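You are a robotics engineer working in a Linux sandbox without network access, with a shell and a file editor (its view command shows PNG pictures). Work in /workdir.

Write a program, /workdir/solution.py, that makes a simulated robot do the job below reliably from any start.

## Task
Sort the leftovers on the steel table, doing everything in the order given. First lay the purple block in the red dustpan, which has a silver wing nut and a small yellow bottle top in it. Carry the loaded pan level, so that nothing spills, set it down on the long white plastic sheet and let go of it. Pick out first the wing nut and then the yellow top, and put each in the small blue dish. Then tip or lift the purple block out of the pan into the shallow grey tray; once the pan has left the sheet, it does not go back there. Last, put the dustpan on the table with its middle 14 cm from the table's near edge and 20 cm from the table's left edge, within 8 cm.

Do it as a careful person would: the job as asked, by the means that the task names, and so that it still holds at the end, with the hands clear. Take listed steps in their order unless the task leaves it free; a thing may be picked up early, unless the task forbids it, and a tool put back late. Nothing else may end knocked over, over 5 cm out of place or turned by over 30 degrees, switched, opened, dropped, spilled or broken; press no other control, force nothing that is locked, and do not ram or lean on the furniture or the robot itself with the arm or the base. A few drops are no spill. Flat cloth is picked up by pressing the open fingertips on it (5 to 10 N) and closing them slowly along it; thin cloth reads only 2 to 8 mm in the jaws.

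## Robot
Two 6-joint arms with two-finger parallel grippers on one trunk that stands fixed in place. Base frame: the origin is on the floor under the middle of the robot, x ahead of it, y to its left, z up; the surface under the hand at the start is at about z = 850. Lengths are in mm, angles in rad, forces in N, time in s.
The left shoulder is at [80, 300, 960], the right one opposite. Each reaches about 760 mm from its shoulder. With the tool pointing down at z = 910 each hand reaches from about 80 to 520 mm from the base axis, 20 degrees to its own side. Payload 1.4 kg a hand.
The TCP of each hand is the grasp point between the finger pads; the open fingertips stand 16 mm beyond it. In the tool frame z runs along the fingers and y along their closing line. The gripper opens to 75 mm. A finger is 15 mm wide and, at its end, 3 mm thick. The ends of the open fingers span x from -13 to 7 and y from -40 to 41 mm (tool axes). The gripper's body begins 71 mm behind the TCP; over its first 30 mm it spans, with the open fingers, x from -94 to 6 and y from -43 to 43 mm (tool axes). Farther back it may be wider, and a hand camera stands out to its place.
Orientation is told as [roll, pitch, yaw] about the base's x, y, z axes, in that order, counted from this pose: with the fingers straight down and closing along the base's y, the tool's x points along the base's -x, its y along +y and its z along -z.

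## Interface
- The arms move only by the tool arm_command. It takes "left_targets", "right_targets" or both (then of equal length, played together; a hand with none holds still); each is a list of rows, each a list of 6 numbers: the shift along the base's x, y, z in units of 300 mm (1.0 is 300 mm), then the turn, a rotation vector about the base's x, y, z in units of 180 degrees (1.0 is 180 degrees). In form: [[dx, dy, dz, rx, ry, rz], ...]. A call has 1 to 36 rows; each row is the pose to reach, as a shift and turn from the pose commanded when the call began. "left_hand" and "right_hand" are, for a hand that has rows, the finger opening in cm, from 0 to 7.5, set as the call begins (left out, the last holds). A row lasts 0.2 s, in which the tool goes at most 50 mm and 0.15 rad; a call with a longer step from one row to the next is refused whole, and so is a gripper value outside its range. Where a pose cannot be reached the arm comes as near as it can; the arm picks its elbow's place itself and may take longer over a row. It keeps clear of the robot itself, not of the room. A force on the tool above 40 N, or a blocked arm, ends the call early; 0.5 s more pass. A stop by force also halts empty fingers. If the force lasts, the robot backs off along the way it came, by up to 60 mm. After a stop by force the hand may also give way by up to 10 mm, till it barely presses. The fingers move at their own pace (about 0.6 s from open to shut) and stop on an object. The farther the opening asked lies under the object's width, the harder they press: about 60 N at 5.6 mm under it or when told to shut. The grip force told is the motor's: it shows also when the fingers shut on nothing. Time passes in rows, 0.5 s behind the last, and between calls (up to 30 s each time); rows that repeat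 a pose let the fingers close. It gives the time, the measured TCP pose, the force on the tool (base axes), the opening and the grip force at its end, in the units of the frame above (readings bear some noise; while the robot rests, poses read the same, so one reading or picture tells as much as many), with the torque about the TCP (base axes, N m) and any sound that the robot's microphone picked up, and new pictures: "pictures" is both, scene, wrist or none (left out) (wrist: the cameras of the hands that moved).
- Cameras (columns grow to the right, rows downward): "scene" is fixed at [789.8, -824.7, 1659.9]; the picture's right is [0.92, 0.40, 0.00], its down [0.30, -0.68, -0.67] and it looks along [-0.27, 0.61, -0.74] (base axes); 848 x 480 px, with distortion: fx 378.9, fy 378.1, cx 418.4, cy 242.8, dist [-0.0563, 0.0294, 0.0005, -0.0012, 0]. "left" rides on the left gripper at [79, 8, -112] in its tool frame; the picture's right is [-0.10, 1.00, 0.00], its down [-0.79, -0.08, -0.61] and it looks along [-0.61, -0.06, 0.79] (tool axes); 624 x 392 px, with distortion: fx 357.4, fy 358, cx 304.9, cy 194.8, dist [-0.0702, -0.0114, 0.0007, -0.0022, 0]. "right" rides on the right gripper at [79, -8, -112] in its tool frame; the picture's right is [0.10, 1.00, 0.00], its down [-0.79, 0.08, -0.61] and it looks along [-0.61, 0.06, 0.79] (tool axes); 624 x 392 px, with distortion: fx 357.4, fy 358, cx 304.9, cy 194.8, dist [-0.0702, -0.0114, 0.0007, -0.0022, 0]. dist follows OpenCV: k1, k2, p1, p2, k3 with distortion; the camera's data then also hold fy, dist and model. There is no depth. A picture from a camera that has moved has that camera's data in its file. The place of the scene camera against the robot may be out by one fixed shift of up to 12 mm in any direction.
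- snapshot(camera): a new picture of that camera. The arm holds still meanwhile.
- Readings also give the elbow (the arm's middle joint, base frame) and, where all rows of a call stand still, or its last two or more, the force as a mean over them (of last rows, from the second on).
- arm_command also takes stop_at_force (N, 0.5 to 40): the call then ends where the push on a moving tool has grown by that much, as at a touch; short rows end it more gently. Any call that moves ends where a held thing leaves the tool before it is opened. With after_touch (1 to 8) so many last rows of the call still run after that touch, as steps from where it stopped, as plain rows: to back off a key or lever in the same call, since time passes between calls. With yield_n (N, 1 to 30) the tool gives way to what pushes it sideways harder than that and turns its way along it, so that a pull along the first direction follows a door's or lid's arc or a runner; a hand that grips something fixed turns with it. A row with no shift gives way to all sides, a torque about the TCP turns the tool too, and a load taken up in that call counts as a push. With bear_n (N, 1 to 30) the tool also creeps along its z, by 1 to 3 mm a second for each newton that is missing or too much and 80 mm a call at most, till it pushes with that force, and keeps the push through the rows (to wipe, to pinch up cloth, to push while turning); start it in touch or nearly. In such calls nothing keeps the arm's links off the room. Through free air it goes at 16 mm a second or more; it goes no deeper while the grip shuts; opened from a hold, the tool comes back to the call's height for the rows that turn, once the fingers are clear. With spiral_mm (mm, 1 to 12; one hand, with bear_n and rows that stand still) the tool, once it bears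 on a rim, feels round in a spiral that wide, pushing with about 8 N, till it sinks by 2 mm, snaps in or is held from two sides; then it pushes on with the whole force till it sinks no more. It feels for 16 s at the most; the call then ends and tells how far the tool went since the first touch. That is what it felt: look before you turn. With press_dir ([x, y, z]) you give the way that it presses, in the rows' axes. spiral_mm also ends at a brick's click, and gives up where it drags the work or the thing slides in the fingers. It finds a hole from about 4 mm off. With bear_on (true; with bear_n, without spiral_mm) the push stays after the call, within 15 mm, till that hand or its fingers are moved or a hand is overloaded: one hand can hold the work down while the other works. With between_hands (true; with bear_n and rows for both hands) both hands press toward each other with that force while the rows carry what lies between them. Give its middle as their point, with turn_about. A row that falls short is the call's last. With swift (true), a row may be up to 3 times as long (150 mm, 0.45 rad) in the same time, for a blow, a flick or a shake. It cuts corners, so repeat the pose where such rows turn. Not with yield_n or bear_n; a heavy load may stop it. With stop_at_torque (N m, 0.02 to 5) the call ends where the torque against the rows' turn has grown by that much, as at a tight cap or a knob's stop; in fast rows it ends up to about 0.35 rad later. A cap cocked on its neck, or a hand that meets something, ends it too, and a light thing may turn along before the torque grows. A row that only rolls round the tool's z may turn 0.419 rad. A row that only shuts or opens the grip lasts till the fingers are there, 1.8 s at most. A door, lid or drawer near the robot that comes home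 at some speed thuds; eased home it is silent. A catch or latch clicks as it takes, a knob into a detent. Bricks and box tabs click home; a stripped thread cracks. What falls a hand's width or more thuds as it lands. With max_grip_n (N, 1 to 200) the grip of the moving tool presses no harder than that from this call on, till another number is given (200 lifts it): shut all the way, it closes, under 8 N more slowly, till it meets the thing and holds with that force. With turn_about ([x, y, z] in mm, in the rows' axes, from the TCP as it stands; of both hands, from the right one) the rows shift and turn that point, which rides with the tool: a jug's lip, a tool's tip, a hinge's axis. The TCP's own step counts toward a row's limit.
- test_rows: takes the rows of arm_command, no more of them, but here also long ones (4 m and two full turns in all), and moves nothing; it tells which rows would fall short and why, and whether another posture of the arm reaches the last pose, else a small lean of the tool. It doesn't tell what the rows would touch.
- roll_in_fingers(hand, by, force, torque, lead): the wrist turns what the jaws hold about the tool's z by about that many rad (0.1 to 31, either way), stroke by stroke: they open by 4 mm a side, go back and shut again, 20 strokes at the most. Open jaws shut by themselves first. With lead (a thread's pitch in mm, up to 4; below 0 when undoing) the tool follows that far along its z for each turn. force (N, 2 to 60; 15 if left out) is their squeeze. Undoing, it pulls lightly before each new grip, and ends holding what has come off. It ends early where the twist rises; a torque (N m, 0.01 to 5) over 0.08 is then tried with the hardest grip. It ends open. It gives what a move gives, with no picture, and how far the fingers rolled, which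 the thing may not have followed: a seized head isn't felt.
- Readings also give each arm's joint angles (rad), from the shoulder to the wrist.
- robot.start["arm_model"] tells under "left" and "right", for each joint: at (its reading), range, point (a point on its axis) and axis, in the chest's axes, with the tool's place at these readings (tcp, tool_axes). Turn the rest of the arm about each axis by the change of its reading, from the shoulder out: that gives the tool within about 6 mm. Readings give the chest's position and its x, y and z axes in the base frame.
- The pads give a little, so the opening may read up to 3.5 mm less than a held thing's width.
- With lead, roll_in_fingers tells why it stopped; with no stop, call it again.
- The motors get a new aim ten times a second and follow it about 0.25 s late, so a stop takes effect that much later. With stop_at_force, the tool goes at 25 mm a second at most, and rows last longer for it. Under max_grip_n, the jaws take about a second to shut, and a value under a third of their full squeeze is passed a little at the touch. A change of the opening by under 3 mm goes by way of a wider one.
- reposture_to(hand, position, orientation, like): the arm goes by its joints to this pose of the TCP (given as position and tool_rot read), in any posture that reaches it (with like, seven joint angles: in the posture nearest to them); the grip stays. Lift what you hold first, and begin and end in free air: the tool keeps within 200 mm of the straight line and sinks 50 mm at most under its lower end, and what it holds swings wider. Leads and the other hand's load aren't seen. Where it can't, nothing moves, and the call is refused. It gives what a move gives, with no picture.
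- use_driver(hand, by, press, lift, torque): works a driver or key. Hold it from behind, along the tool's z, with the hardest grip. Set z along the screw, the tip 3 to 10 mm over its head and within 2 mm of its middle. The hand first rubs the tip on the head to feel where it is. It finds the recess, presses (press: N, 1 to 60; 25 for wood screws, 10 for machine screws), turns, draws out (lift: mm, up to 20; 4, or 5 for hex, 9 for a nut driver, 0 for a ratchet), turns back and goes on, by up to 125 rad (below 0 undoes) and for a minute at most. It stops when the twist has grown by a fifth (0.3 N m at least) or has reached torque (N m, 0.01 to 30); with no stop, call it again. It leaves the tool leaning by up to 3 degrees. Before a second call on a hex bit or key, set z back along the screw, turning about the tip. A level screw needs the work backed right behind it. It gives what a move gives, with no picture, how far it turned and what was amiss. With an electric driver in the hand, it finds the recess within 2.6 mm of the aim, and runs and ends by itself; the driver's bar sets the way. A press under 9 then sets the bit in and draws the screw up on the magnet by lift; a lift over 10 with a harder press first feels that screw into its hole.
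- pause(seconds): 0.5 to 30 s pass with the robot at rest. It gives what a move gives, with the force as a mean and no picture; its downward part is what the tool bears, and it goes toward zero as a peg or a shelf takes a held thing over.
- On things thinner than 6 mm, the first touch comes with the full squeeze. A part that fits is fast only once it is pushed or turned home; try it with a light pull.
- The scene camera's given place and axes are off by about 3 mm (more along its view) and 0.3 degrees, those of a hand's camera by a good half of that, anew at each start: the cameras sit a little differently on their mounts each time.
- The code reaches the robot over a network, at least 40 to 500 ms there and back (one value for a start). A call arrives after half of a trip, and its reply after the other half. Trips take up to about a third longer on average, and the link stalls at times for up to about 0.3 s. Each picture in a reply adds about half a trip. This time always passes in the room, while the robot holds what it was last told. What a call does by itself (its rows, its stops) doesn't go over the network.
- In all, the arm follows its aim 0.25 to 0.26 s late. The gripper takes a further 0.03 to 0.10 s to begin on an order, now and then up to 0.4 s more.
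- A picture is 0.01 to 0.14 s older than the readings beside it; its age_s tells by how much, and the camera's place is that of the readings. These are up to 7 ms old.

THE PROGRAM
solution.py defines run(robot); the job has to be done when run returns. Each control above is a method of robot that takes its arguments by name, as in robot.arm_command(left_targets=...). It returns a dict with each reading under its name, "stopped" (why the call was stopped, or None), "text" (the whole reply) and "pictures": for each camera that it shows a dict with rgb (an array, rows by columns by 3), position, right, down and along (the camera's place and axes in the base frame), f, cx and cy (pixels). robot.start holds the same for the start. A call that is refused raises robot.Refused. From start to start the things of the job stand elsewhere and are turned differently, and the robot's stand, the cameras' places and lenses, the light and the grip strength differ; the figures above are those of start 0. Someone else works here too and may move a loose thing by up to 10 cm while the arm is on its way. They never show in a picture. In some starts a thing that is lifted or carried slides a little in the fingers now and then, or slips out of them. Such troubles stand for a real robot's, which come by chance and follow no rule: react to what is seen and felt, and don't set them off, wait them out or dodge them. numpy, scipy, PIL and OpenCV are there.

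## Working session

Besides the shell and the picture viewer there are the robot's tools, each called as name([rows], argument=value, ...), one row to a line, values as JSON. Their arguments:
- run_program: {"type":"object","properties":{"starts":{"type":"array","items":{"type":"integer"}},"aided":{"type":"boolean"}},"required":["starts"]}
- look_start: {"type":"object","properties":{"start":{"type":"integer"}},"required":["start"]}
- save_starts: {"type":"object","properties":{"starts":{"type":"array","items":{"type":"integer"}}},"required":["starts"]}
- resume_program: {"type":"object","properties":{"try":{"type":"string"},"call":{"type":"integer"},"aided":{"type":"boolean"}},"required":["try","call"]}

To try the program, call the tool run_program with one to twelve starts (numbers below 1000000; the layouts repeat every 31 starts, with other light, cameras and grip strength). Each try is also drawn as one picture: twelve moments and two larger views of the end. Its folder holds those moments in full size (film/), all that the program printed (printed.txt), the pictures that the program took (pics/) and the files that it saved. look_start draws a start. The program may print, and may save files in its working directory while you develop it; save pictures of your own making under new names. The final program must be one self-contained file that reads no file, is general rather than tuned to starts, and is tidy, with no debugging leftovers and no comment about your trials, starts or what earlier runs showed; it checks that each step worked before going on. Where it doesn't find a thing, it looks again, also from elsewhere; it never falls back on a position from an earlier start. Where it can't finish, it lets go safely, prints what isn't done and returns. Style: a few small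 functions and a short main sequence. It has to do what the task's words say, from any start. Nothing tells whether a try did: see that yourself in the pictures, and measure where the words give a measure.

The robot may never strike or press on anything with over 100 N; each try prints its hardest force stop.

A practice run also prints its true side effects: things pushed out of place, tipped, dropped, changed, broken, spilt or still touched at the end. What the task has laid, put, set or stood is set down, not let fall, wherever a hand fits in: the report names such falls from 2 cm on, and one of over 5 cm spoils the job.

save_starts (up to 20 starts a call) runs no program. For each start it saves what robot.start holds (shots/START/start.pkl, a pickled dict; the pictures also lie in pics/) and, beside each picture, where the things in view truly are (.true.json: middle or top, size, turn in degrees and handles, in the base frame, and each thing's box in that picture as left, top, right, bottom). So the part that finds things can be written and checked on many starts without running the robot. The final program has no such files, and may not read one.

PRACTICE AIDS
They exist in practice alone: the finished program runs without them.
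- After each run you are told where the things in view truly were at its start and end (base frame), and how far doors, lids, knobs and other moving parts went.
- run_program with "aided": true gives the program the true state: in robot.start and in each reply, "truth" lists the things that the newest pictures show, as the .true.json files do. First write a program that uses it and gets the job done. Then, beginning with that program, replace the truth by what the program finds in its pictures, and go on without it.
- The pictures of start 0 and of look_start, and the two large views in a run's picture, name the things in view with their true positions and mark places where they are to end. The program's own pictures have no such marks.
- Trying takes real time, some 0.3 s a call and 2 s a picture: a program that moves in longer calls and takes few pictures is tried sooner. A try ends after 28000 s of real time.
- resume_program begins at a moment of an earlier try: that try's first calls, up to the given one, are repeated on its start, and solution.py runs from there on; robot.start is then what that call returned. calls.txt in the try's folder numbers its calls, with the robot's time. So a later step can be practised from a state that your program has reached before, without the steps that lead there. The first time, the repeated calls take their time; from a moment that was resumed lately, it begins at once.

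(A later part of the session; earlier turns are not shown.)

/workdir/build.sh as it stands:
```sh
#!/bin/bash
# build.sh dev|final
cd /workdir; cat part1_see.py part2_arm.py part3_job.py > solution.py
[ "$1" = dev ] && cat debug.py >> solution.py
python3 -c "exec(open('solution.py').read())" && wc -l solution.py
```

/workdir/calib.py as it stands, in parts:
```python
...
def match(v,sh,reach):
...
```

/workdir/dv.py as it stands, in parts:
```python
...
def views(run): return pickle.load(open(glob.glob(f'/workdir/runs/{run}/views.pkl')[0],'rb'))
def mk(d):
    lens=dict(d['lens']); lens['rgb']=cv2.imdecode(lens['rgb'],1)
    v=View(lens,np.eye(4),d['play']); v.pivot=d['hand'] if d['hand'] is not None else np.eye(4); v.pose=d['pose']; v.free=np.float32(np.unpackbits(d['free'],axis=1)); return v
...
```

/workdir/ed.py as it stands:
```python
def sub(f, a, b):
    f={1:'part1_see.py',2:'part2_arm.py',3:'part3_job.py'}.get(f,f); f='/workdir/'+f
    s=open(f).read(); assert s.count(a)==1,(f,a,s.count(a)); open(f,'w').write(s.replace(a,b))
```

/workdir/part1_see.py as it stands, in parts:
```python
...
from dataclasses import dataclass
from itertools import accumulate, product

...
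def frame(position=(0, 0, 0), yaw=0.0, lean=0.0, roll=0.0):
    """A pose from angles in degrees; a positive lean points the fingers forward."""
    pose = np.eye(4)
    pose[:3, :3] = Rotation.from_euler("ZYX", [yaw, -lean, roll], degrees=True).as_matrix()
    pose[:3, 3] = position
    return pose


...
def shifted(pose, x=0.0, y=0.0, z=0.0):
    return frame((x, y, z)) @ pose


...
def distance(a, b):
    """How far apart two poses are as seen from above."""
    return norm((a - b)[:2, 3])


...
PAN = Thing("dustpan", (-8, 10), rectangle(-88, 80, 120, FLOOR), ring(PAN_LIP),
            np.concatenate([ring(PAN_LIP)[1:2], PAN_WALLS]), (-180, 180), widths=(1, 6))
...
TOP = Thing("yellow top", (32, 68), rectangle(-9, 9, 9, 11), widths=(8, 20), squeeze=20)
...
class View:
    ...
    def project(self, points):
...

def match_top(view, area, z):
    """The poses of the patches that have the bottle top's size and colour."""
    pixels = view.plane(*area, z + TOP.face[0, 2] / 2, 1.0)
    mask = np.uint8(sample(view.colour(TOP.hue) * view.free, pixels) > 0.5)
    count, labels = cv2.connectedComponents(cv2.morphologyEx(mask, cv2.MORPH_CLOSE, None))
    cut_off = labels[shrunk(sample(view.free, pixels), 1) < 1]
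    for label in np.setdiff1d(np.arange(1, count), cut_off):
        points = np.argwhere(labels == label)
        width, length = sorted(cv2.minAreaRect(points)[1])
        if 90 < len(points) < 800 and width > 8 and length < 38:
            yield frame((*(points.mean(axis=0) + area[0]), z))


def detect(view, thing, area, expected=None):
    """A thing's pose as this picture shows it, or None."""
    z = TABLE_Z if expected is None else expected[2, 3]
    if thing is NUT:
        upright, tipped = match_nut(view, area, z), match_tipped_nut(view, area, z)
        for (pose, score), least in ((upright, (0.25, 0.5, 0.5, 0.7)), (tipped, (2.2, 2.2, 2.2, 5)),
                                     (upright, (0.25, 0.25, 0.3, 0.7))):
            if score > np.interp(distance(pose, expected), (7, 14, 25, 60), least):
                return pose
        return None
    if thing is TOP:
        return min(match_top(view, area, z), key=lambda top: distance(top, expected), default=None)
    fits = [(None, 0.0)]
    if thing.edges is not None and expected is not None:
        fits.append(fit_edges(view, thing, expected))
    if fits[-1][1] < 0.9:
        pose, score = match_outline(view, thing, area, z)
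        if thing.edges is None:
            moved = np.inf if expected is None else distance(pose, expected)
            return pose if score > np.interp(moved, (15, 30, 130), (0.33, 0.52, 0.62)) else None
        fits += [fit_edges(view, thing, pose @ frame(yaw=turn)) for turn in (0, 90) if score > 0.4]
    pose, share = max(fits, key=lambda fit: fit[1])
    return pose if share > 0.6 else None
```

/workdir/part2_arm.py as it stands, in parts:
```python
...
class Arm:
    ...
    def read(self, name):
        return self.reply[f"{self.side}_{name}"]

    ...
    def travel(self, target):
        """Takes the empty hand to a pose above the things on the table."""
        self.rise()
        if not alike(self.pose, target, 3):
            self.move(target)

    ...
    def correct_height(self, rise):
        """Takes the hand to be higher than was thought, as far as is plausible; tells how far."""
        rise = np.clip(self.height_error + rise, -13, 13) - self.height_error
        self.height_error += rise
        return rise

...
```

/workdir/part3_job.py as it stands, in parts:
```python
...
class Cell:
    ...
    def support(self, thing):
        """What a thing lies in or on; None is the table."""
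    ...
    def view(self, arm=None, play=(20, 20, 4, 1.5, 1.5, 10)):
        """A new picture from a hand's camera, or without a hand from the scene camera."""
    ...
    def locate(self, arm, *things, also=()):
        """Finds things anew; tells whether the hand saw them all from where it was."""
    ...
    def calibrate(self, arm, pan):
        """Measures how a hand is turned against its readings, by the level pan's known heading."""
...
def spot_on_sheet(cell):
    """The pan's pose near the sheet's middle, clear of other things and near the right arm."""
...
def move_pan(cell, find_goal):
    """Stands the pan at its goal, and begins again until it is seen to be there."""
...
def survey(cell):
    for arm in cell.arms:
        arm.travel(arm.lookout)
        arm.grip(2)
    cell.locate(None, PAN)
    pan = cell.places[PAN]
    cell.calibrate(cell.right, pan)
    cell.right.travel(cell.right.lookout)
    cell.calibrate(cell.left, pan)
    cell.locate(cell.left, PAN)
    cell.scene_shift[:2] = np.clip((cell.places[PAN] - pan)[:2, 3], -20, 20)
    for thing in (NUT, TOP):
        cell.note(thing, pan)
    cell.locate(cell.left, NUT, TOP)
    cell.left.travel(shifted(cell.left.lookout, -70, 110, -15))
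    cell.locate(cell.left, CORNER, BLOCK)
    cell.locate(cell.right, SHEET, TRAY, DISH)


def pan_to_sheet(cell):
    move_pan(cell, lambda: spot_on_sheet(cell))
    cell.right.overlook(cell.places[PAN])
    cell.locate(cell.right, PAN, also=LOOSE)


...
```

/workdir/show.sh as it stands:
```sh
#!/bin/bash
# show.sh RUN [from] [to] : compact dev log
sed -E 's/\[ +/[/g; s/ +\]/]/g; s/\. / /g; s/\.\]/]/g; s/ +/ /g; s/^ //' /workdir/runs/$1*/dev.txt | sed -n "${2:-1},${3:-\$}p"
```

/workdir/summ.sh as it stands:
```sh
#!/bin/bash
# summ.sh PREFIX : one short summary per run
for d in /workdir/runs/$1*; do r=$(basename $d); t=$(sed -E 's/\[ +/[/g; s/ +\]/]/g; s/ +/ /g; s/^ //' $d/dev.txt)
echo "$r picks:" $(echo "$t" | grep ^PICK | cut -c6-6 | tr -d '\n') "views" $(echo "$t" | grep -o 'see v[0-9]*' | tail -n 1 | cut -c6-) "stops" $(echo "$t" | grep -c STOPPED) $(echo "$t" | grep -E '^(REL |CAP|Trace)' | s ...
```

View /tmp/a.png

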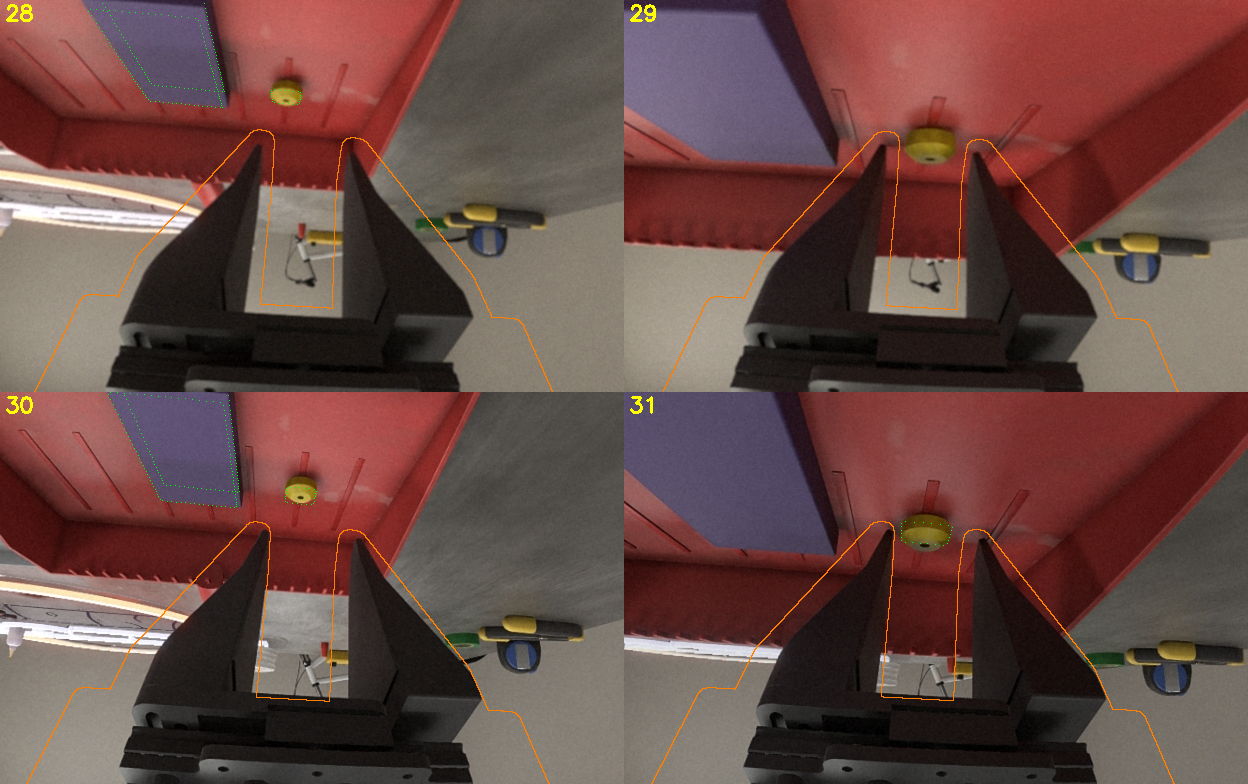

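```bash
cd /workdir && python3 - <<'EOF'
from ed import sub
sub(1,'''    for label in np.setdiff1d(np.arange(1, count), cut_off):
''','''    for label in range(1, count):
''')
sub(1,'if 90 < len(points) < 800 and width > 8 and length < 38:','if 90 < len(points) < 800 and width > (14 if label in cut_off else 8) and length < 38:')
sub(1,'self.lens, self.play, self.arm = picture, play, arm','self.lens, self.play, self.arm = picture, np.array(play, float), arm')
sub(3,'''view.arm.correct_height((self.places[thing] - pose)[2, 3])
''','''view.arm.correct_height((self.places[thing] - pose)[2, 3])
            view.play[2] = 0.2
''')
sub(3,'seen = cell.locate(arm, thing, also=near)','seen = cell.locate(arm, thing, also=near + [PAN] * (cell.support(thing) is PAN))')
sub(3,'if max(ahead, aside) > 15:','if max(ahead, aside) > 22:')
sub(1,'opening: float = 36 ','opening: float = 40 ')
EOF
python3 - <<'EOF'
from dv import *; from dv import _true
for run in ('021_start211','021_start216','021_start220'):
  o=[]
  for i,d in enumerate(views(run)[:16]):
    for (n,a,p) in d['det']:
        if n=='wing nut':
            v=mk(d); z=a[1][2,3]; r=[m(v,a[0],z) for m in(match_nut,match_tipped_nut)]; t=d['truth']['wing nut']
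            o.append(f"{i}{d['cam'][0]}:"+'/'.join(f"{sc:.2g},{norm(q[:2,3]-t['centre'][:2]):.0f}" for q,sc in r))
  print(run,*o)
d=views('021_start211')[4]; v=mk(d); rel=inv(d['hand'])@d['pose']
for extra in (0,6,9):
  o=[]
  for px,py in product((510,610),(100,200)):
    x,y=px-60,py-300; out=np.clip(np.hypot(x,y)-180,220,460); lean=np.degrees(np.arctan2(np.hypot(x,y)-out+115,245))-20+extra
    v.pose=frame((60,300,0),np.degrees(np.arctan2(y,x)))@frame((out,0,1030),lean=lean)@rel
    o.append(v.project([(px,py-60,863),(px-88,py+121,854),(px-88,py-121,854)]).round().astype(int).ravel())
  print(extra,*o)
EOF
```

```text
021_start211 4l:0.47,5/3.9,10 5s:0.16,4/1.6,5 6l:0.075,21/1.9,8 7r:0.12,4/0.49,4 8s:0.18,3/2.1,5 9l:0.055,99/0.017,165 10r:0.04,132/0.28,8 11s:0.25,202/2.2,4 12l:0.081,43/1.9,364 13r:0.38,281/1.2,266 14s:0.25,202/2.1,4 15l:1.5,5/6.5,10
021_start216 4l:0.49,9/3.4,13 5s:0.06,188/3.5,6 6l:0.063,13/1.3,3 7r:0.36,18/1.6,11 8s:0.087,16/3.8,6 9l:0.032,209/0.0016,127 10r:0.093,42/1.2,34 11s:0.25,192/3.5,6 12l:0.038,35/1.2,336 13r:0.43,5/3.4,5 14s:0.24,192/3.7,5 15l:1,4/2.1,12
021_start220 4l:0.64,5/4.1,11 5s:0.4,5/4.2,2 6l:0.12,5/2.3,9 7r:0.68,23/2.4,15 8s:0.46,5/4,1 9l:0.06,209/0.051,153 10r:0.31,46/1.1,36 11s:0.46,5/4.4,3 12l:0.1,225/0.73,8 13r:0.54,6/3.1,4 14s:0.5,5/4.8,2 15l:2.1,5/8.5,9
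0 [263 121 402 -24 162  92] [258 116 430  -5 158  71] [261 120 413 -18 160  85] [257 115 434  -1 158  67]
6 [260  96 404 -52 155  67] [254  90 434 -33 150  47] [258  94 416 -46 153  60] [253  89 438 -29 150  43]
9 [258  83 406 -66 151  55] [252  77 436 -47 146  34] [256  81 417 -60 149  48] [251  76 440 -43 145  30]
```

```bash
cd /workdir && python3 - <<'EOF'
from ed import sub
s=open('part1_see.py').read()
a=s.index('        upright, tipped = match_nut'); b=s.index('    if thing is TOP:\n        return min')
s=s[:a]+'        return detect_nut(view, area, expected)\n'+s[b:]
s=s.replace('def match_top(','''def detect_nut(view, area, expected):
    """The wing nut's pose or None; far from where it is expected, one cue alone must be strong."""
    upright, tipped = (match(view, area, expected[2, 3]) for match in (match_nut, match_tipped_nut))
    farthest = 25 if distance(upright[0], tipped[0]) < 20 else np.inf
    for (pose, score), least in ((upright, (0.25, 0.5, 0.5, 0.7)), (tipped, (2.2, 2.2, 2.2, 4.5)),
                                 (upright, (0.25, 0.25, 0.3, 0.7))):
        if score > np.interp(min(distance(pose, expected), farthest), (7, 14, 25, 60), least):
            return pose
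    return None


def match_top(''')
open('part1_see.py','w').write(s)
sub(3,'''    cell.left.travel(shifted(cell.left.lookout, -70, 110, -15))
''','''    cell.left.travel(frame(cell.places[PAN][:3, 3] + (-290, 160, 185), lean=10))
''')
sub(3,'move_pan(cell, lambda: spot_on_sheet(cell))','move_pan(cell, cache(lambda: spot_on_sheet(cell)))    # once the pan is near, it hides the sheet')
sub(1,'from itertools','from functools import cache\nfrom itertools')
EOF
for r in 216 211; do ./show.sh 021_start$r | grep -E 'sheet' | head -12| sed -E 's/see //; s/e sheet//' | paste -sd';'; done; python3 dv.py 021_start216 19 20 22 24; grep -h "e sheet" runs/02[01]*/dev.txt | grep -v None | awk '{print $3, $NF}' | sort | tr '\n' ' ' | sed 's/ m/:/g'
```

```text
v19 r  None err None m0.39;v20 s  None err None m0.57;v21 l  None err None m0.49;v22 r  None err None m0.60;v23 s  None err None m0.56;v24 l  None err None m0.56;v25 r  [591 -120 850][0 0 0] err [-9 -20 0 -0.1] m0.70;v33 r  [584 -112 850][0 0 0] err [-16 -12 0 -0.1] m0.76
v19 r  None err None m0.41;v20 s  [603 -150 850][0 0 0] err [3 0 0 -0.1] m0.76;v28 r  None err None m0.31;v29 s  [602 -151 850][0 0 0] err [2 -1 0 -0.1] m0.75;v36 r  None err None m0.21;v37 s  None err None m0.29;v38 r  None err None m0.32;v39 s  None err None m0.30;v40 r  None err None m0.23;v41 s  None err None m0.37;v42 r  None err None m0.30;v43 s  None err None m0.45
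r:0.36 r:0.56 r:0.60 r:0.62 r:0.63 r:0.64 r:0.66 r:0.66 r:0.66 r:0.66 r:0.66 r:0.68 r:0.68 r:0.68 r:0.69 r:0.69 r:0.69 r:0.70 r:0.70 r:0.70 r:0.70 r:0.71 r:0.73 r:0.74 r:0.74 r:0.76 r:0.76 r:0.76 r:0.93 r:0.94 s:0.75 s:0.76 s:0.90 s:0.91 s:0.93 s:0.95 s:0.95 
```

View /tmp/a.png

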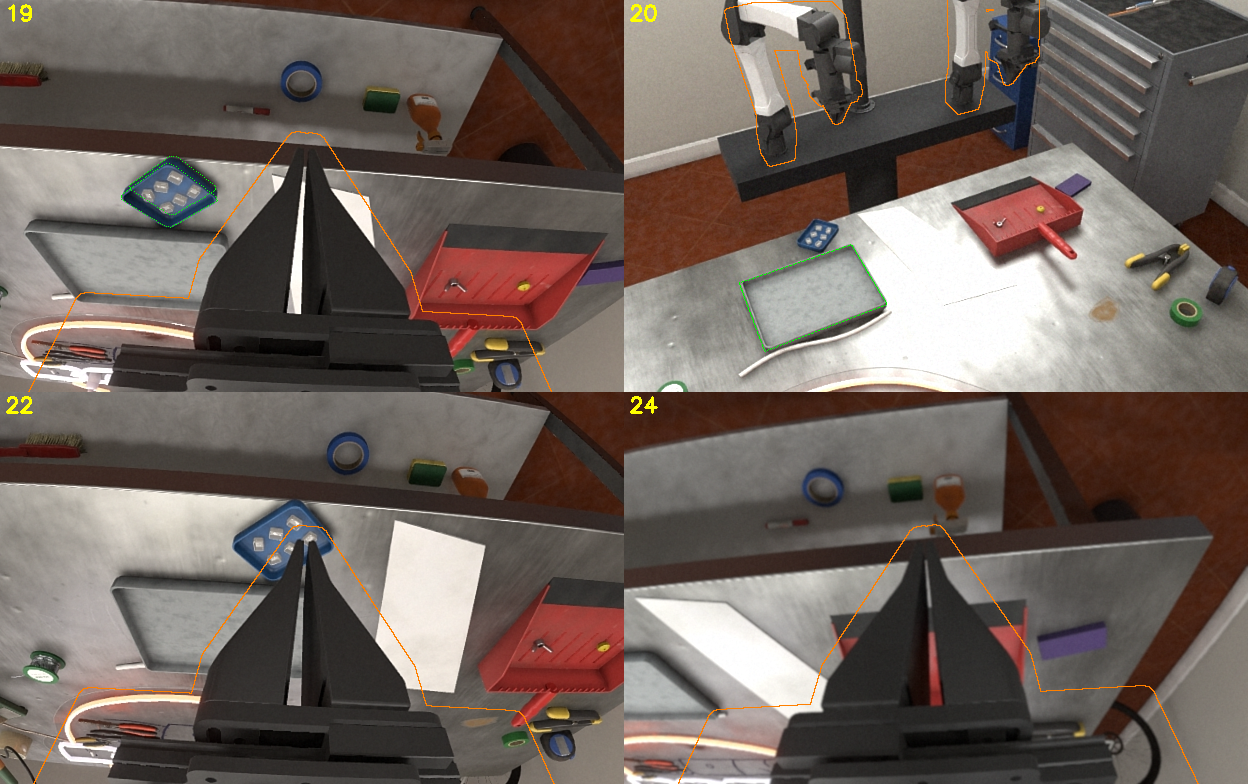

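```bash
cd /workdir && python3 - <<'EOF'
from ed import sub
sub(3,'''    pan = cell.places[PAN]
    cell.calibrate(cell.right, pan)
''','''    pan = cell.places[PAN]
    for arm in cell.arms:
        arm.lookout[0, 3] = pan[0, 3] - 220
    cell.calibrate(cell.right, pan)
''')
EOF
./build.sh dev && python3 mock.py 4 0.2; for r in 214 219 220; do ./show.sh 021_start$r | grep -E -B2 -A3 'STOPPED' | sed -E 's/ gap.*//' | cut -c1-70 | paste -sd';'; done; ./show.sh 021_start214 | grep -E 'TRUE (tray|dish)|^[A-Z_]{4,} ' | grep -vE 'TRUE (pur|wing|yell|dust)' | cut -c1-40 | paste -sd';'
```

```text
1092 solution.py
0 ok 161; 1 ok 196; 2 ok 161; 3 ok 175; held v23 [550 75 881][0 0 0] -> [552 77 881][0 0 1] 0.81;TRUE dustpan [578 40 884 182 1] 850.0;STOPPED stopped in row 11 (left hand): the held thing left the tool; t;#72 l move [504 122 916][0 33 -1] err [12.4 -7.5 22.5] [3 4 -5];RELEASE;#73 l grip 20 -> 20.0 0.2;--;#175 r move [463 -87 908][4 26 0] err [-0.9 0.3 -7.4] [0 -1 -1];TRUE purple ac [463 -86 863 1 0] 857.0;STOPPED stopped in row 3 (right hand): the held thing left the tool; t;#176 r move [463 -87 908][4 26 0] err [2.7 -0.5 1.3] [0 1 0];RELEASE;#177 r grip 10 -> 9.9 0.0
held v48 [503 194 880][-1 0 1] -> [504 191 879][-2 0 0] 0.81;TRUE dustpan [547 195 882 180 0] 850.0;STOPPED stopped in row 7 (left hand): the held thing left the tool; th;#161 l move [457 402 911][1 37 0] err [24.5 -52.4 11.9] [-1 4 -1];RELEASE;#162 l grip 20 -> 20.0 0.1
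#135 r move [518 -75 908][-3 21 0] err [-1.7 0.3 -1.6] [0 0 0];TRUE purple ac [517 -80 863 358 0] 857.0;STOPPED stopped in row 2 (right hand): the held thing left the tool; t;#136 r move [446 -130 908][-3 21 0] err [72.4 54.7 1.3] [0 0 0];RELEASE;#137 r grip 10 -> 10.0 0.1
CALIB right [0 0 0 0 0 0] [0 0 0];CALIB left [0 0 0 0 0 0] [0 0 0];TRANSFER purple block dustpan;PICK purple block dustpan;DELIVER dustpan;PICK dustpan dustpan;STOPPED stopped in row 11 (left hand): t;PICK dustpan dustpan;TRANSFER wing nut blue dish;PICK wing nut blue dish;DELIVER blue dish;TRUE dish for [394 -275 854 115 0] 0;TRANSFER yellow top blue dish;PICK yellow top blue dish;DELIVER blue dish;TRANSFER purple block grey tray;PICK purple block grey tray;DELIVER grey tray;STOPPED stopped in row 3 (right hand): t;PICK purple block grey tray;DELIVER grey tray;TRUE tray for [572 -384 853 180 0] 0;PICK dustpan dustpan
```

run_program(starts=[211,221,222,223,224,225,226,227,228,229], aided=true)

```text
start 211: the program ran to its end; ended at 273 s after 155 calls; force stops 0; side effects: none; picture: runs/022_start211/film.png
truly, at the start (base frame, mm): purple acrylic block middle [477.0, 308.0, 856.0], turned -15.0 degrees; dustpan middle [648.0, 100.0, 882.0], turned 180.0 degrees; white acrylic offcut middle [600.0, -135.0, 851.0], turned 90.0 degrees; wing nut middle [610.0, 40.0, 863.0], turned 90.0 degrees; dish for end caps top [454.0, -328.0, 854.0], turned -80.0 degrees; yellow bottle top middle [610.0, 160.0, 859.0], turned 90.0 degrees; tray for cut strokes top [620.0, -430.0, 853.0], turned -180.0 degrees; bare back strip of the steel table top [545.0, -550.0, 850.0], turned 90.0 degrees; silicone end cap middle [437.0, -306.0, 857.0], turned -65.0 degrees; silicone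 end cap middle [441.0, -329.0, 857.0], turned -37.0 degrees; silicone end cap middle [462.0, -301.0, 857.0], turned 25.0 degrees; silicone end cap middle [445.0, -353.0, 857.0], turned 64.0 degrees; silicone end cap middle [467.0, -325.0, 857.0], turned -63.0 degrees; silicone end cap middle [471.0, -348.0, 857.0], turned -2.0 degrees; length of soft neon flex middle [736.0, -461.0, 855.0]
truly, at the end (base frame, mm): purple acrylic block middle [608.0, -433.0, 860.0], turned -1.0 degrees; dustpan middle [590.0, 230.0, 882.0], turned 179.0 degrees; white acrylic offcut middle [600.0, -135.0, 851.0], turned 90.0 degrees; wing nut middle [455.0, -316.0, 864.0], turned 8.0 degrees; dish for end caps top [454.0, -328.0, 854.0], turned -80.0 degrees; yellow bottle top middle [455.0, -339.0, 863.0], turned 22.0 degrees; tray for cut strokes top [620.0, -430.0, 853.0], turned 180.0 degrees; bare back strip of the steel table top [545.0, -550.0, 850.0], turned 90.0 degrees; silicone end cap middle [437.0, -306.0, 857.0], turned -65.0 degrees; silicone end cap middle [441.0, -329.0, 857.0], turned -37.0 degrees; silicone end cap middle [445.0, -353.0, 857.0], turned 64.0 degrees; silicone end cap middle [462.0, -301.0, 857.0], turned 25.0 degrees; silicone end cap middle [467.0, -325.0, 857.0], turned -63.0 degrees; silicone end cap middle [471.0, -348.0, 857.0], turned -2.0 degrees; length of soft neon flex middle [736.0, -461.0, 855.0]

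start 221: the program ran to its end; ended at 289 s after 174 calls; force stops 0; side effects: none; picture: runs/022_start221/film.png
truly, at the start (base frame, mm): purple acrylic block middle [552.0, 334.0, 856.0], turned -98.0 degrees; dustpan middle [598.0, 150.0, 882.0], turned 180.0 degrees; white acrylic offcut middle [550.0, -85.0, 851.0], turned 90.0 degrees; wing nut middle [560.0, 90.0, 863.0], turned 90.0 degrees; dish for end caps top [405.0, -248.0, 854.0], turned -177.0 degrees; yellow bottle top middle [560.0, 210.0, 859.0], turned 90.0 degrees; tray for cut strokes top [570.0, -380.0, 853.0], turned -180.0 degrees; bare back strip of the steel table top [495.0, -500.0, 850.0], turned 90.0 degrees; silicone end cap middle [407.0, -261.0, 857.0], turned -160.0 degrees; silicone end cap middle [383.0, -262.0, 857.0], turned -99.0 degrees; silicone end cap middle [431.0, -259.0, 857.0], turned -72.0 degrees; silicone end cap middle [405.0, -235.0, 857.0], turned -134.0 degrees; silicone end cap middle [381.0, -236.0, 857.0], turned -32.0 degrees; silicone end cap middle [429.0, -234.0, 857.0], turned -161.0 degrees; length of soft neon flex middle [686.0, -411.0, 855.0]
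truly, at the end (base frame, mm): purple acrylic block middle [575.0, -391.0, 860.0], turned -180.0 degrees; dustpan middle [533.0, 268.0, 882.0], turned 179.0 degrees; white acrylic offcut middle [550.0, -85.0, 851.0], turned 90.0 degrees; wing nut middle [390.0, -245.0, 864.0], turned 88.0 degrees; dish for end caps top [405.0, -248.0, 854.0], turned -177.0 degrees; yellow bottle top middle [418.0, -246.0, 859.0], turned 6.0 degrees; tray for cut strokes top [570.0, -380.0, 853.0], turned -180.0 degrees; bare back strip of the steel table top [495.0, -500.0, 850.0], turned 90.0 degrees; silicone end cap middle [383.0, -264.0, 857.0], turned -99.0 degrees; silicone end cap middle [372.0, -231.0, 857.0], turned 14.0 degrees; silicone end cap middle [407.0, -261.0, 857.0], turned -160.0 degrees; silicone end cap middle [405.0, -235.0, 857.0], turned -134.0 degrees; silicone end cap middle [431.0, -260.0, 857.0], turned -72.0 degrees; silicone end cap middle [429.0, -234.0, 857.0], turned -161.0 degrees; length of soft neon flex middle [686.0, -411.0, 855.0]

start 222: the program ran to its end; ended at 310 s after 159 calls; force stops 0; side effects: none; picture: runs/022_start222/film.png
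truly, at the start (base frame, mm): purple acrylic block middle [531.0, 384.0, 856.0], turned -8.0 degrees; dustpan middle [648.0, 200.0, 882.0], turned 180.0 degrees; white acrylic offcut middle [600.0, -35.0, 851.0], turned 90.0 degrees; wing nut middle [610.0, 140.0, 863.0], turned 90.0 degrees; dish for end caps top [443.0, -348.0, 854.0], turned 176.0 degrees; yellow bottle top middle [610.0, 260.0, 859.0], turned 90.0 degrees; tray for cut strokes top [620.0, -330.0, 853.0], turned -180.0 degrees; bare back strip of the steel table top [545.0, -450.0, 850.0], turned 90.0 degrees; silicone end cap middle [421.0, -334.0, 857.0], turned -39.0 degrees; silicone end cap middle [445.0, -335.0, 857.0], turned -141.0 degrees; silicone end cap middle [419.0, -359.0, 857.0], turned -106.0 degrees; silicone end cap middle [443.0, -361.0, 857.0], turned -167.0 degrees; silicone end cap middle [469.0, -337.0, 857.0], turned -168.0 degrees; silicone end cap middle [467.0, -363.0, 857.0], turned -79.0 degrees; length of soft neon flex middle [736.0, -361.0, 855.0]
truly, at the end (base frame, mm): purple acrylic block middle [602.0, -332.0, 860.0], turned 0.0 degrees; dustpan middle [584.0, 328.0, 882.0], turned 179.0 degrees; white acrylic offcut middle [600.0, -35.0, 851.0], turned 90.0 degrees; wing nut middle [430.0, -346.0, 864.0], turned 87.0 degrees; dish for end caps top [443.0, -348.0, 854.0], turned 176.0 degrees; yellow bottle top middle [455.0, -351.0, 859.0], turned -1.0 degrees; tray for cut strokes top [620.0, -330.0, 853.0], turned -180.0 degrees; bare back strip of the steel table top [545.0, -450.0, 850.0], turned 90.0 degrees; silicone end cap middle [421.0, -334.0, 857.0], turned -39.0 degrees; silicone end cap middle [445.0, -335.0, 857.0], turned -141.0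 degrees; silicone end cap middle [419.0, -360.0, 857.0], turned -106.0 degrees; silicone end cap middle [443.0, -361.0, 857.0], turned -167.0 degrees; silicone end cap middle [469.0, -337.0, 857.0], turned -168.0 degrees; silicone end cap middle [467.0, -363.0, 857.0], turned -79.0 degrees; length of soft neon flex middle [736.0, -361.0, 855.0]

start 223: the program ran to its end; ended at 286 s after 156 calls; force stops 0; side effects: none; picture: runs/022_start223/film.png
truly, at the start (base frame, mm): purple acrylic block middle [487.0, 294.0, 856.0], turned 86.0 degrees; dustpan middle [648.0, 100.0, 882.0], turned 180.0 degrees; white acrylic offcut middle [600.0, -135.0, 851.0], turned 90.0 degrees; wing nut middle [610.0, 40.0, 863.0], turned 90.0 degrees; dish for end caps top [441.0, -383.0, 854.0], turned 48.0 degrees; yellow bottle top middle [610.0, 160.0, 859.0], turned 90.0 degrees; tray for cut strokes top [620.0, -430.0, 853.0], turned -180.0 degrees; bare back strip of the steel table top [545.0, -550.0, 850.0], turned 90.0 degrees; silicone end cap middle [447.0, -357.0, 857.0], turned 126.0 degrees; silicone end cap middle [431.0, -375.0, 857.0], turned 65.0 degrees; silicone end cap middle [415.0, -393.0, 857.0], turned 153.0 degrees; silicone end cap middle [466.0, -375.0, 857.0], turned -168.0 degrees; silicone end cap middle [450.0, -392.0, 857.0], turned 91.0 degrees; silicone end cap middle [434.0, -410.0, 857.0], turned 63.0 degrees; length of soft neon flex middle [736.0, -461.0, 855.0]
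truly, at the end (base frame, mm): purple acrylic block middle [628.0, -439.0, 860.0], turned 0.0 degrees; dustpan middle [580.0, 228.0, 882.0], turned 179.0 degrees; white acrylic offcut middle [600.0, -135.0, 851.0], turned 90.0 degrees; wing nut middle [434.0, -397.0, 864.0], turned -18.0 degrees; dish for end caps top [441.0, -383.0, 854.0], turned 48.0 degrees; yellow bottle top middle [449.0, -374.0, 863.0], turned 10.0 degrees; tray for cut strokes top [620.0, -430.0, 853.0], turned -180.0 degrees; bare back strip of the steel table top [545.0, -550.0, 850.0], turned 90.0 degrees; silicone end cap middle [447.0, -357.0, 857.0], turned 125.0 degrees; silicone end cap middle [430.0, -375.0, 857.0], turned 65.0 degrees; silicone end cap middle [414.0, -393.0, 857.0], turned 153.0 degrees; silicone end cap middle [466.0, -375.0, 857.0], turned -168.0 degrees; silicone end cap middle [452.0, -393.0, 857.0], turned 88.0 degrees; silicone end cap middle [434.0, -410.0, 857.0], turned 63.0 degrees; length of soft neon flex middle [736.0, -461.0, 855.0]

start 224: the program ran to its end; ended at 282 s after 169 calls; force stops 0; side effects: none; picture: runs/022_start224/film.png
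truly, at the start (base frame, mm): purple acrylic block middle [539.0, 346.0, 856.0], turned -152.0 degrees; dustpan middle [598.0, 150.0, 882.0], turned 180.0 degrees; white acrylic offcut middle [550.0, -85.0, 851.0], turned 90.0 degrees; wing nut middle [560.0, 90.0, 863.0], turned 90.0 degrees; dish for end caps top [407.0, -389.0, 854.0], turned 114.0 degrees; yellow bottle top middle [560.0, 210.0, 859.0], turned 90.0 degrees; tray for cut strokes top [570.0, -380.0, 853.0], turned -180.0 degrees; bare back strip of the steel table top [495.0, -500.0, 850.0], turned 90.0 degrees; silicone end cap middle [410.0, -363.0, 857.0], turned -102.0 degrees; silicone end cap middle [386.0, -373.0, 857.0], turned -168.0 degrees; silicone end cap middle [419.0, -385.0, 857.0], turned 157.0 degrees; silicone end cap middle [396.0, -395.0, 857.0], turned 131.0 degrees; silicone end cap middle [429.0, -407.0, 857.0], turned 129.0 degrees; silicone end cap middle [405.0, -417.0, 857.0], turned -141.0 degrees; length of soft neon flex middle [686.0, -411.0, 855.0]
truly, at the end (base frame, mm): purple acrylic block middle [571.0, -390.0, 860.0], turned -180.0 degrees; dustpan middle [533.0, 276.0, 882.0], turned -179.0 degrees; white acrylic offcut middle [550.0, -85.0, 851.0], turned 90.0 degrees; wing nut middle [406.0, -376.0, 864.0], turned 25.0 degrees; dish for end caps top [407.0, -389.0, 854.0], turned 114.0 degrees; yellow bottle top middle [412.0, -402.0, 864.0], turned 19.0 degrees; tray for cut strokes top [570.0, -380.0, 853.0], turned -180.0 degrees; bare back strip of the steel table top [495.0, -500.0, 850.0], turned 90.0 degrees; silicone end cap middle [386.0, -373.0, 857.0], turned -168.0 degrees; silicone end cap middle [410.0, -363.0, 857.0], turned -102.0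 degrees; silicone end cap middle [396.0, -395.0, 857.0], turned 131.0 degrees; silicone end cap middle [419.0, -385.0, 857.0], turned 157.0 degrees; silicone end cap middle [405.0, -417.0, 857.0], turned -141.0 degrees; silicone end cap middle [429.0, -407.0, 857.0], turned 129.0 degrees; length of soft neon flex middle [686.0, -411.0, 855.0]

start 225: the program ran to its end; ended at 307 s after 172 calls; force stops 0; side effects: none; picture: runs/022_start225/film.png
truly, at the start (base frame, mm): purple acrylic block middle [550.0, 348.0, 856.0], turned 25.0 degrees; dustpan middle [598.0, 150.0, 882.0], turned 180.0 degrees; white acrylic offcut middle [550.0, -85.0, 851.0], turned 90.0 degrees; wing nut middle [560.0, 90.0, 863.0], turned 90.0 degrees; dish for end caps top [401.0, -406.0, 854.0], turned 173.0 degrees; yellow bottle top middle [560.0, 210.0, 859.0], turned 90.0 degrees; tray for cut strokes top [570.0, -380.0, 853.0], turned -180.0 degrees; bare back strip of the steel table top [495.0, -500.0, 850.0], turned 90.0 degrees; silicone end cap middle [380.0, -390.0, 857.0], turned -42.0 degrees; silicone end cap middle [403.0, -393.0, 857.0], turned -144.0 degrees; silicone end cap middle [427.0, -396.0, 857.0], turned -171.0 degrees; silicone end cap middle [377.0, -416.0, 857.0], turned -109.0 degrees; silicone end cap middle [401.0, -419.0, 857.0], turned -170.0 degrees; silicone end cap middle [424.0, -422.0, 857.0], turned -82.0 degrees; length of soft neon flex middle [686.0, -411.0, 855.0]
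truly, at the end (base frame, mm): purple acrylic block middle [564.0, -389.0, 860.0], turned -1.0 degrees; dustpan middle [536.0, 272.0, 882.0], turned -179.0 degrees; white acrylic offcut middle [550.0, -85.0, 851.0], turned 90.0 degrees; wing nut middle [393.0, -404.0, 864.0], turned 70.0 degrees; dish for end caps top [402.0, -406.0, 854.0], turned 174.0 degrees; yellow bottle top middle [415.0, -409.0, 864.0], turned 24.0 degrees; tray for cut strokes top [570.0, -380.0, 853.0], turned -180.0 degrees; bare back strip of the steel table top [495.0, -500.0, 850.0], turned 90.0 degrees; silicone end cap middle [381.0, -391.0, 857.0], turned -42.0 degrees; silicone end cap middle [405.0, -393.0, 857.0], turned -145.0 degrees; silicone end cap middle [378.0, -417.0, 857.0], turned -109.0 degrees; silicone end cap middle [429.0, -396.0, 857.0], turned -171.0 degrees; silicone end cap middle [403.0, -419.0, 857.0], turned -172.0 degrees; silicone end cap middle [426.0, -422.0, 857.0], turned -82.0 degrees; length of soft neon flex middle [686.0, -411.0, 855.0]

start 226: the program ran to its end; ended at 286 s after 174 calls; force stops 0; side effects: none; picture: runs/022_start226/film.png
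truly, at the start (base frame, mm): purple acrylic block middle [482.0, 403.0, 856.0], turned -120.0 degrees; dustpan middle [648.0, 200.0, 882.0], turned 180.0 degrees; white acrylic offcut middle [600.0, -35.0, 851.0], turned 90.0 degrees; wing nut middle [610.0, 140.0, 863.0], turned 90.0 degrees; dish for end caps top [446.0, -218.0, 854.0], turned -126.0 degrees; yellow bottle top middle [610.0, 260.0, 859.0], turned 90.0 degrees; tray for cut strokes top [620.0, -330.0, 853.0], turned -180.0 degrees; bare back strip of the steel table top [545.0, -450.0, 850.0], turned 90.0 degrees; silicone end cap middle [443.0, -244.0, 857.0], turned -48.0 degrees; silicone end cap middle [422.0, -229.0, 857.0], turned 18.0 degrees; silicone end cap middle [457.0, -225.0, 857.0], turned -109.0 degrees; silicone end cap middle [436.0, -210.0, 857.0], turned -83.0 degrees; silicone end cap middle [471.0, -205.0, 857.0], turned -21.0 degrees; silicone end cap middle [450.0, -190.0, 857.0], turned -110.0 degrees; length of soft neon flex middle [736.0, -361.0, 855.0]
truly, at the end (base frame, mm): purple acrylic block middle [625.0, -332.0, 860.0], turned -179.0 degrees; dustpan middle [585.0, 329.0, 882.0], turned -179.0 degrees; white acrylic offcut middle [600.0, -35.0, 851.0], turned 90.0 degrees; wing nut middle [439.0, -227.0, 864.0], turned -15.0 degrees; dish for end caps top [446.0, -218.0, 854.0], turned -126.0 degrees; yellow bottle top middle [453.0, -209.0, 863.0], turned 146.0 degrees; tray for cut strokes top [620.0, -330.0, 853.0], turned -180.0 degrees; bare back strip of the steel table top [545.0, -450.0, 850.0], turned 90.0 degrees; silicone end cap middle [422.0, -229.0, 857.0], turned 18.0 degrees; silicone end cap middle [443.0, -244.0, 857.0], turned -48.0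 degrees; silicone end cap middle [436.0, -210.0, 857.0], turned -83.0 degrees; silicone end cap middle [457.0, -225.0, 857.0], turned -109.0 degrees; silicone end cap middle [450.0, -190.0, 857.0], turned -110.0 degrees; silicone end cap middle [471.0, -205.0, 857.0], turned -21.0 degrees; length of soft neon flex middle [736.0, -361.0, 855.0]

start 227: the program ran to its end; ended at 285 s after 158 calls; force stops 0; side effects: none; picture: runs/022_start227/film.png
truly, at the start (base frame, mm): purple acrylic block middle [523.0, 351.0, 856.0], turned 95.0 degrees; dustpan middle [598.0, 150.0, 882.0], turned 180.0 degrees; white acrylic offcut middle [550.0, -85.0, 851.0], turned 90.0 degrees; wing nut middle [560.0, 90.0, 863.0], turned 90.0 degrees; dish for end caps top [400.0, -270.0, 854.0], turned -48.0 degrees; yellow bottle top middle [560.0, 210.0, 859.0], turned 90.0 degrees; tray for cut strokes top [514.0, -500.0, 853.0], turned -9.0 degrees; bare back strip of the steel table top [495.0, -500.0, 850.0], turned 90.0 degrees; silicone end cap middle [406.0, -296.0, 857.0], turned 96.0 degrees; silicone end cap middle [390.0, -278.0, 857.0], turned -6.0 degrees; silicone end cap middle [425.0, -279.0, 857.0], turned 30.0 degrees; silicone end cap middle [409.0, -261.0, 857.0], turned -31.0 degrees; silicone end cap middle [374.0, -260.0, 857.0], turned -33.0 degrees; silicone end cap middle [393.0, -243.0, 857.0], turned 56.0 degrees; length of soft neon flex middle [686.0, -411.0, 855.0]
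truly, at the end (base frame, mm): purple acrylic block middle [525.0, -502.0, 860.0], turned 4.0 degrees; dustpan middle [533.0, 280.0, 882.0], turned -179.0 degrees; white acrylic offcut middle [550.0, -85.0, 851.0], turned 90.0 degrees; wing nut middle [396.0, -259.0, 864.0], turned 42.0 degrees; dish for end caps top [400.0, -270.0, 854.0], turned -48.0 degrees; yellow bottle top middle [409.0, -280.0, 859.0], turned -15.0 degrees; tray for cut strokes top [514.0, -500.0, 853.0], turned -9.0 degrees; bare back strip of the steel table top [495.0, -500.0, 850.0], turned 90.0 degrees; silicone end cap middle [374.0, -260.0, 857.0], turned -33.0 degrees; silicone end cap middle [390.0, -278.0, 857.0], turned -6.0 degrees; silicone end cap middle [406.0, -296.0, 857.0], turned 96.0 degrees; silicone end cap middle [393.0, -243.0, 857.0], turned 56.0 degrees; silicone end cap middle [410.0, -261.0, 857.0], turned -30.0 degrees; silicone end cap middle [425.0, -278.0, 857.0], turned 29.0 degrees; length of soft neon flex middle [686.0, -411.0, 855.0]

start 228: the program ran to its end; ended at 300 s after 161 calls; force stops 0; side effects: none; picture: runs/022_start228/film.png
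truly, at the start (base frame, mm): purple acrylic block middle [583.0, 300.0, 856.0], turned -96.0 degrees; dustpan middle [648.0, 100.0, 882.0], turned 180.0 degrees; white acrylic offcut middle [550.0, -150.0, 851.0], turned 91.0 degrees; wing nut middle [610.0, 40.0, 863.0], turned 90.0 degrees; dish for end caps top [437.0, -360.0, 854.0], turned 9.0 degrees; yellow bottle top middle [610.0, 160.0, 859.0], turned 90.0 degrees; tray for cut strokes top [620.0, -430.0, 853.0], turned -180.0 degrees; bare back strip of the steel table top [545.0, -550.0, 850.0], turned 90.0 degrees; silicone end cap middle [410.0, -351.0, 857.0], turned 114.0 degrees; silicone end cap middle [434.0, -347.0, 857.0], turned 26.0 degrees; silicone end cap middle [458.0, -343.0, 857.0], turned 87.0 degrees; silicone end cap middle [414.0, -377.0, 857.0], turned 25.0 degrees; silicone end cap middle [438.0, -373.0, 857.0], turned 52.0 degrees; silicone end cap middle [462.0, -369.0, 857.0], turned 154.0 degrees; length of soft neon flex middle [736.0, -461.0, 855.0]
truly, at the end (base frame, mm): purple acrylic block middle [624.0, -429.0, 860.0], turned 165.0 degrees; dustpan middle [589.0, 221.0, 882.0], turned 179.0 degrees; white acrylic offcut middle [550.0, -150.0, 851.0], turned 91.0 degrees; wing nut middle [425.0, -360.0, 864.0], turned 86.0 degrees; dish for end caps top [438.0, -360.0, 854.0], turned 9.0 degrees; yellow bottle top middle [452.0, -359.0, 863.0], turned 25.0 degrees; tray for cut strokes top [620.0, -430.0, 853.0], turned -180.0 degrees; bare back strip of the steel table top [545.0, -550.0, 850.0], turned 90.0 degrees; silicone end cap middle [411.0, -351.0, 857.0], turned 114.0 degrees; silicone end cap middle [435.0, -347.0, 857.0], turned 26.0 degrees; silicone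 end cap middle [415.0, -377.0, 857.0], turned 25.0 degrees; silicone end cap middle [459.0, -343.0, 857.0], turned 87.0 degrees; silicone end cap middle [441.0, -379.0, 857.0], turned 48.0 degrees; silicone end cap middle [463.0, -369.0, 857.0], turned 153.0 degrees; length of soft neon flex middle [736.0, -461.0, 855.0]

start 229: the program ran to its end; ended at 285 s after 154 calls; force stops 0; side effects: none; picture: runs/022_start229/film.png
truly, at the start (base frame, mm): purple acrylic block middle [670.0, 301.0, 856.0], turned 2.0 degrees; dustpan middle [648.0, 100.0, 882.0], turned 180.0 degrees; white acrylic offcut middle [600.0, -135.0, 851.0], turned 90.0 degrees; wing nut middle [610.0, 40.0, 863.0], turned 90.0 degrees; dish for end caps top [448.0, -437.0, 854.0], turned 72.0 degrees; yellow bottle top middle [610.0, 160.0, 859.0], turned 90.0 degrees; tray for cut strokes top [620.0, -430.0, 853.0], turned -180.0 degrees; bare back strip of the steel table top [545.0, -550.0, 850.0], turned 90.0 degrees; silicone end cap middle [443.0, -411.0, 857.0], turned 150.0 degrees; silicone end cap middle [467.0, -419.0, 857.0], turned -144.0 degrees; silicone end cap middle [435.0, -434.0, 857.0], turned 89.0 degrees; silicone end cap middle [460.0, -442.0, 857.0], turned 115.0 degrees; silicone end cap middle [428.0, -457.0, 857.0], turned 177.0 degrees; silicone end cap middle [453.0, -465.0, 857.0], turned 88.0 degrees; length of soft neon flex middle [736.0, -461.0, 855.0]
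truly, at the end (base frame, mm): purple acrylic block middle [620.0, -442.0, 860.0], turned -1.0 degrees; dustpan middle [565.0, 221.0, 882.0], turned -180.0 degrees; white acrylic offcut middle [600.0, -135.0, 851.0], turned 90.0 degrees; wing nut middle [447.0, -451.0, 864.0], turned -2.0 degrees; dish for end caps top [448.0, -437.0, 854.0], turned 72.0 degrees; yellow bottle top middle [451.0, -428.0, 863.0], turned 10.0 degrees; tray for cut strokes top [621.0, -429.0, 853.0], turned 180.0 degrees; bare back strip of the steel table top [545.0, -550.0, 850.0], turned 90.0 degrees; silicone end cap middle [443.0, -411.0, 857.0], turned 150.0 degrees; silicone end cap middle [435.0, -434.0, 857.0], turned 90.0 degrees; silicone end cap middle [467.0, -419.0, 857.0], turned -144.0 degrees; silicone end cap middle [460.0, -442.0, 857.0], turned 115.0 degrees; silicone end cap middle [428.0, -457.0, 857.0], turned 177.0 degrees; silicone end cap middle [453.0, -465.0, 857.0], turned 88.0 degrees; length of soft neon flex middle [736.0, -461.0, 855.0]
```

```bash
cd /workdir && ls && cat build.sh && ./summ.sh 022 | head -80
```

```text
bak
base.py
blob_data.py
build.sh
calib.py
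camerr.pkl
debug.py
dv.py
ed.py
hover_data.py
kin.py
layouts.pkl
lib.py
mock.py
nut_data.py
part1_see.py
part2_arm.py
part3_job.py
pics
plan_check.py
refit.py
runs
shape.npy
shots
show.sh
solution.py
start0
summ.sh
t_scene.py
tip_data.py
#!/bin/bash
# build.sh dev|final
cd /workdir; cat part1_see.py part2_arm.py part3_job.py > solution.py
[ "$1" = dev ] && cat debug.py >> solution.py
python3 -c "exec(open('solution.py').read())" && wc -l solution.py
022_start211 picks: pdwypd views 45 stops 0 block [-29 1 4]~[-30 2 4] g nut [-12 3 15]~[-13 -1 15] w top [9 1 15]~[13 1 15] block [-12 -3 4]~[-18 0 4]
022_start221 picks: pdwypdd views 51 stops 1 block [-35 0 5]~[-31 3 4] g nut [-15 1 13]~[-13 -1 14] w top [11 0 13]~[11 0 15] block [6 -11 4]~[3 0 4]
022_start222 picks: pdwypd views 46 stops 0 block [-26 3 5]~[-30 2 4] g nut [-13 1 12]~[-12 0 15] w top [12 -2 15]~[14 -1 16] block [-18 -2 4]~[-20 -1 4]
022_start223 picks: pdwypd views 45 stops 0 block [-30 0 5]~[-30 2 4] g nut [-14 -3 16]~[-12 -1 16] w top [12 3 14]~[12 1 13] block [8 -9 5]~[2 0 4]
022_start224 picks: pdwypd views 50 stops 0 block [-30 -1 5]~[-30 1 4] g nut [-12 4 14]~[-13 0 17] w top [17 -1 12]~[12 0 13] block [1 -10 4]~[1 0 4]
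022_start225 picks: pdwypd views 51 stops 0 block [-28 0 4]~[-31 1 4] g nut [-7 1 12]~[-12 0 14] w top [13 -5 13]~[11 0 14] block [-6 -8 5]~[-17 -2 4]
022_start226 picks: pdwyypd views 50 stops 0 block [-25 2 4]~[-27 1 4] g nut [-11 0 15]~[-12 0 14] w top [6 -2 16]~[12 0 16] block [5 -2 4]~[1 -1 4]
022_start227 picks: pdwypd views 47 stops 0 block [-30 -3 5]~[-29 1 4] g nut [-11 4 10]~[-11 1 16] w top [16 0 11]~[13 0 14] block [11 -1 5]~[-1 1 4]
022_start228 picks: pdwypd views 47 stops 0 block [-19 -3 5]~[-28 1 4] g nut [-12 2 11]~[-12 1 13] w top [14 1 11]~[11 0 14] block [4 1 4]~[2 0 4]
022_start229 picks: pdwypd views 48 stops 0 block [-30 0 4]~[-28 1 4] g nut [-14 -3 11]~[-12 0 14] w top [8 2 15]~[11 0 16] block [-1 -12 4]~[-18 -1 4]
```

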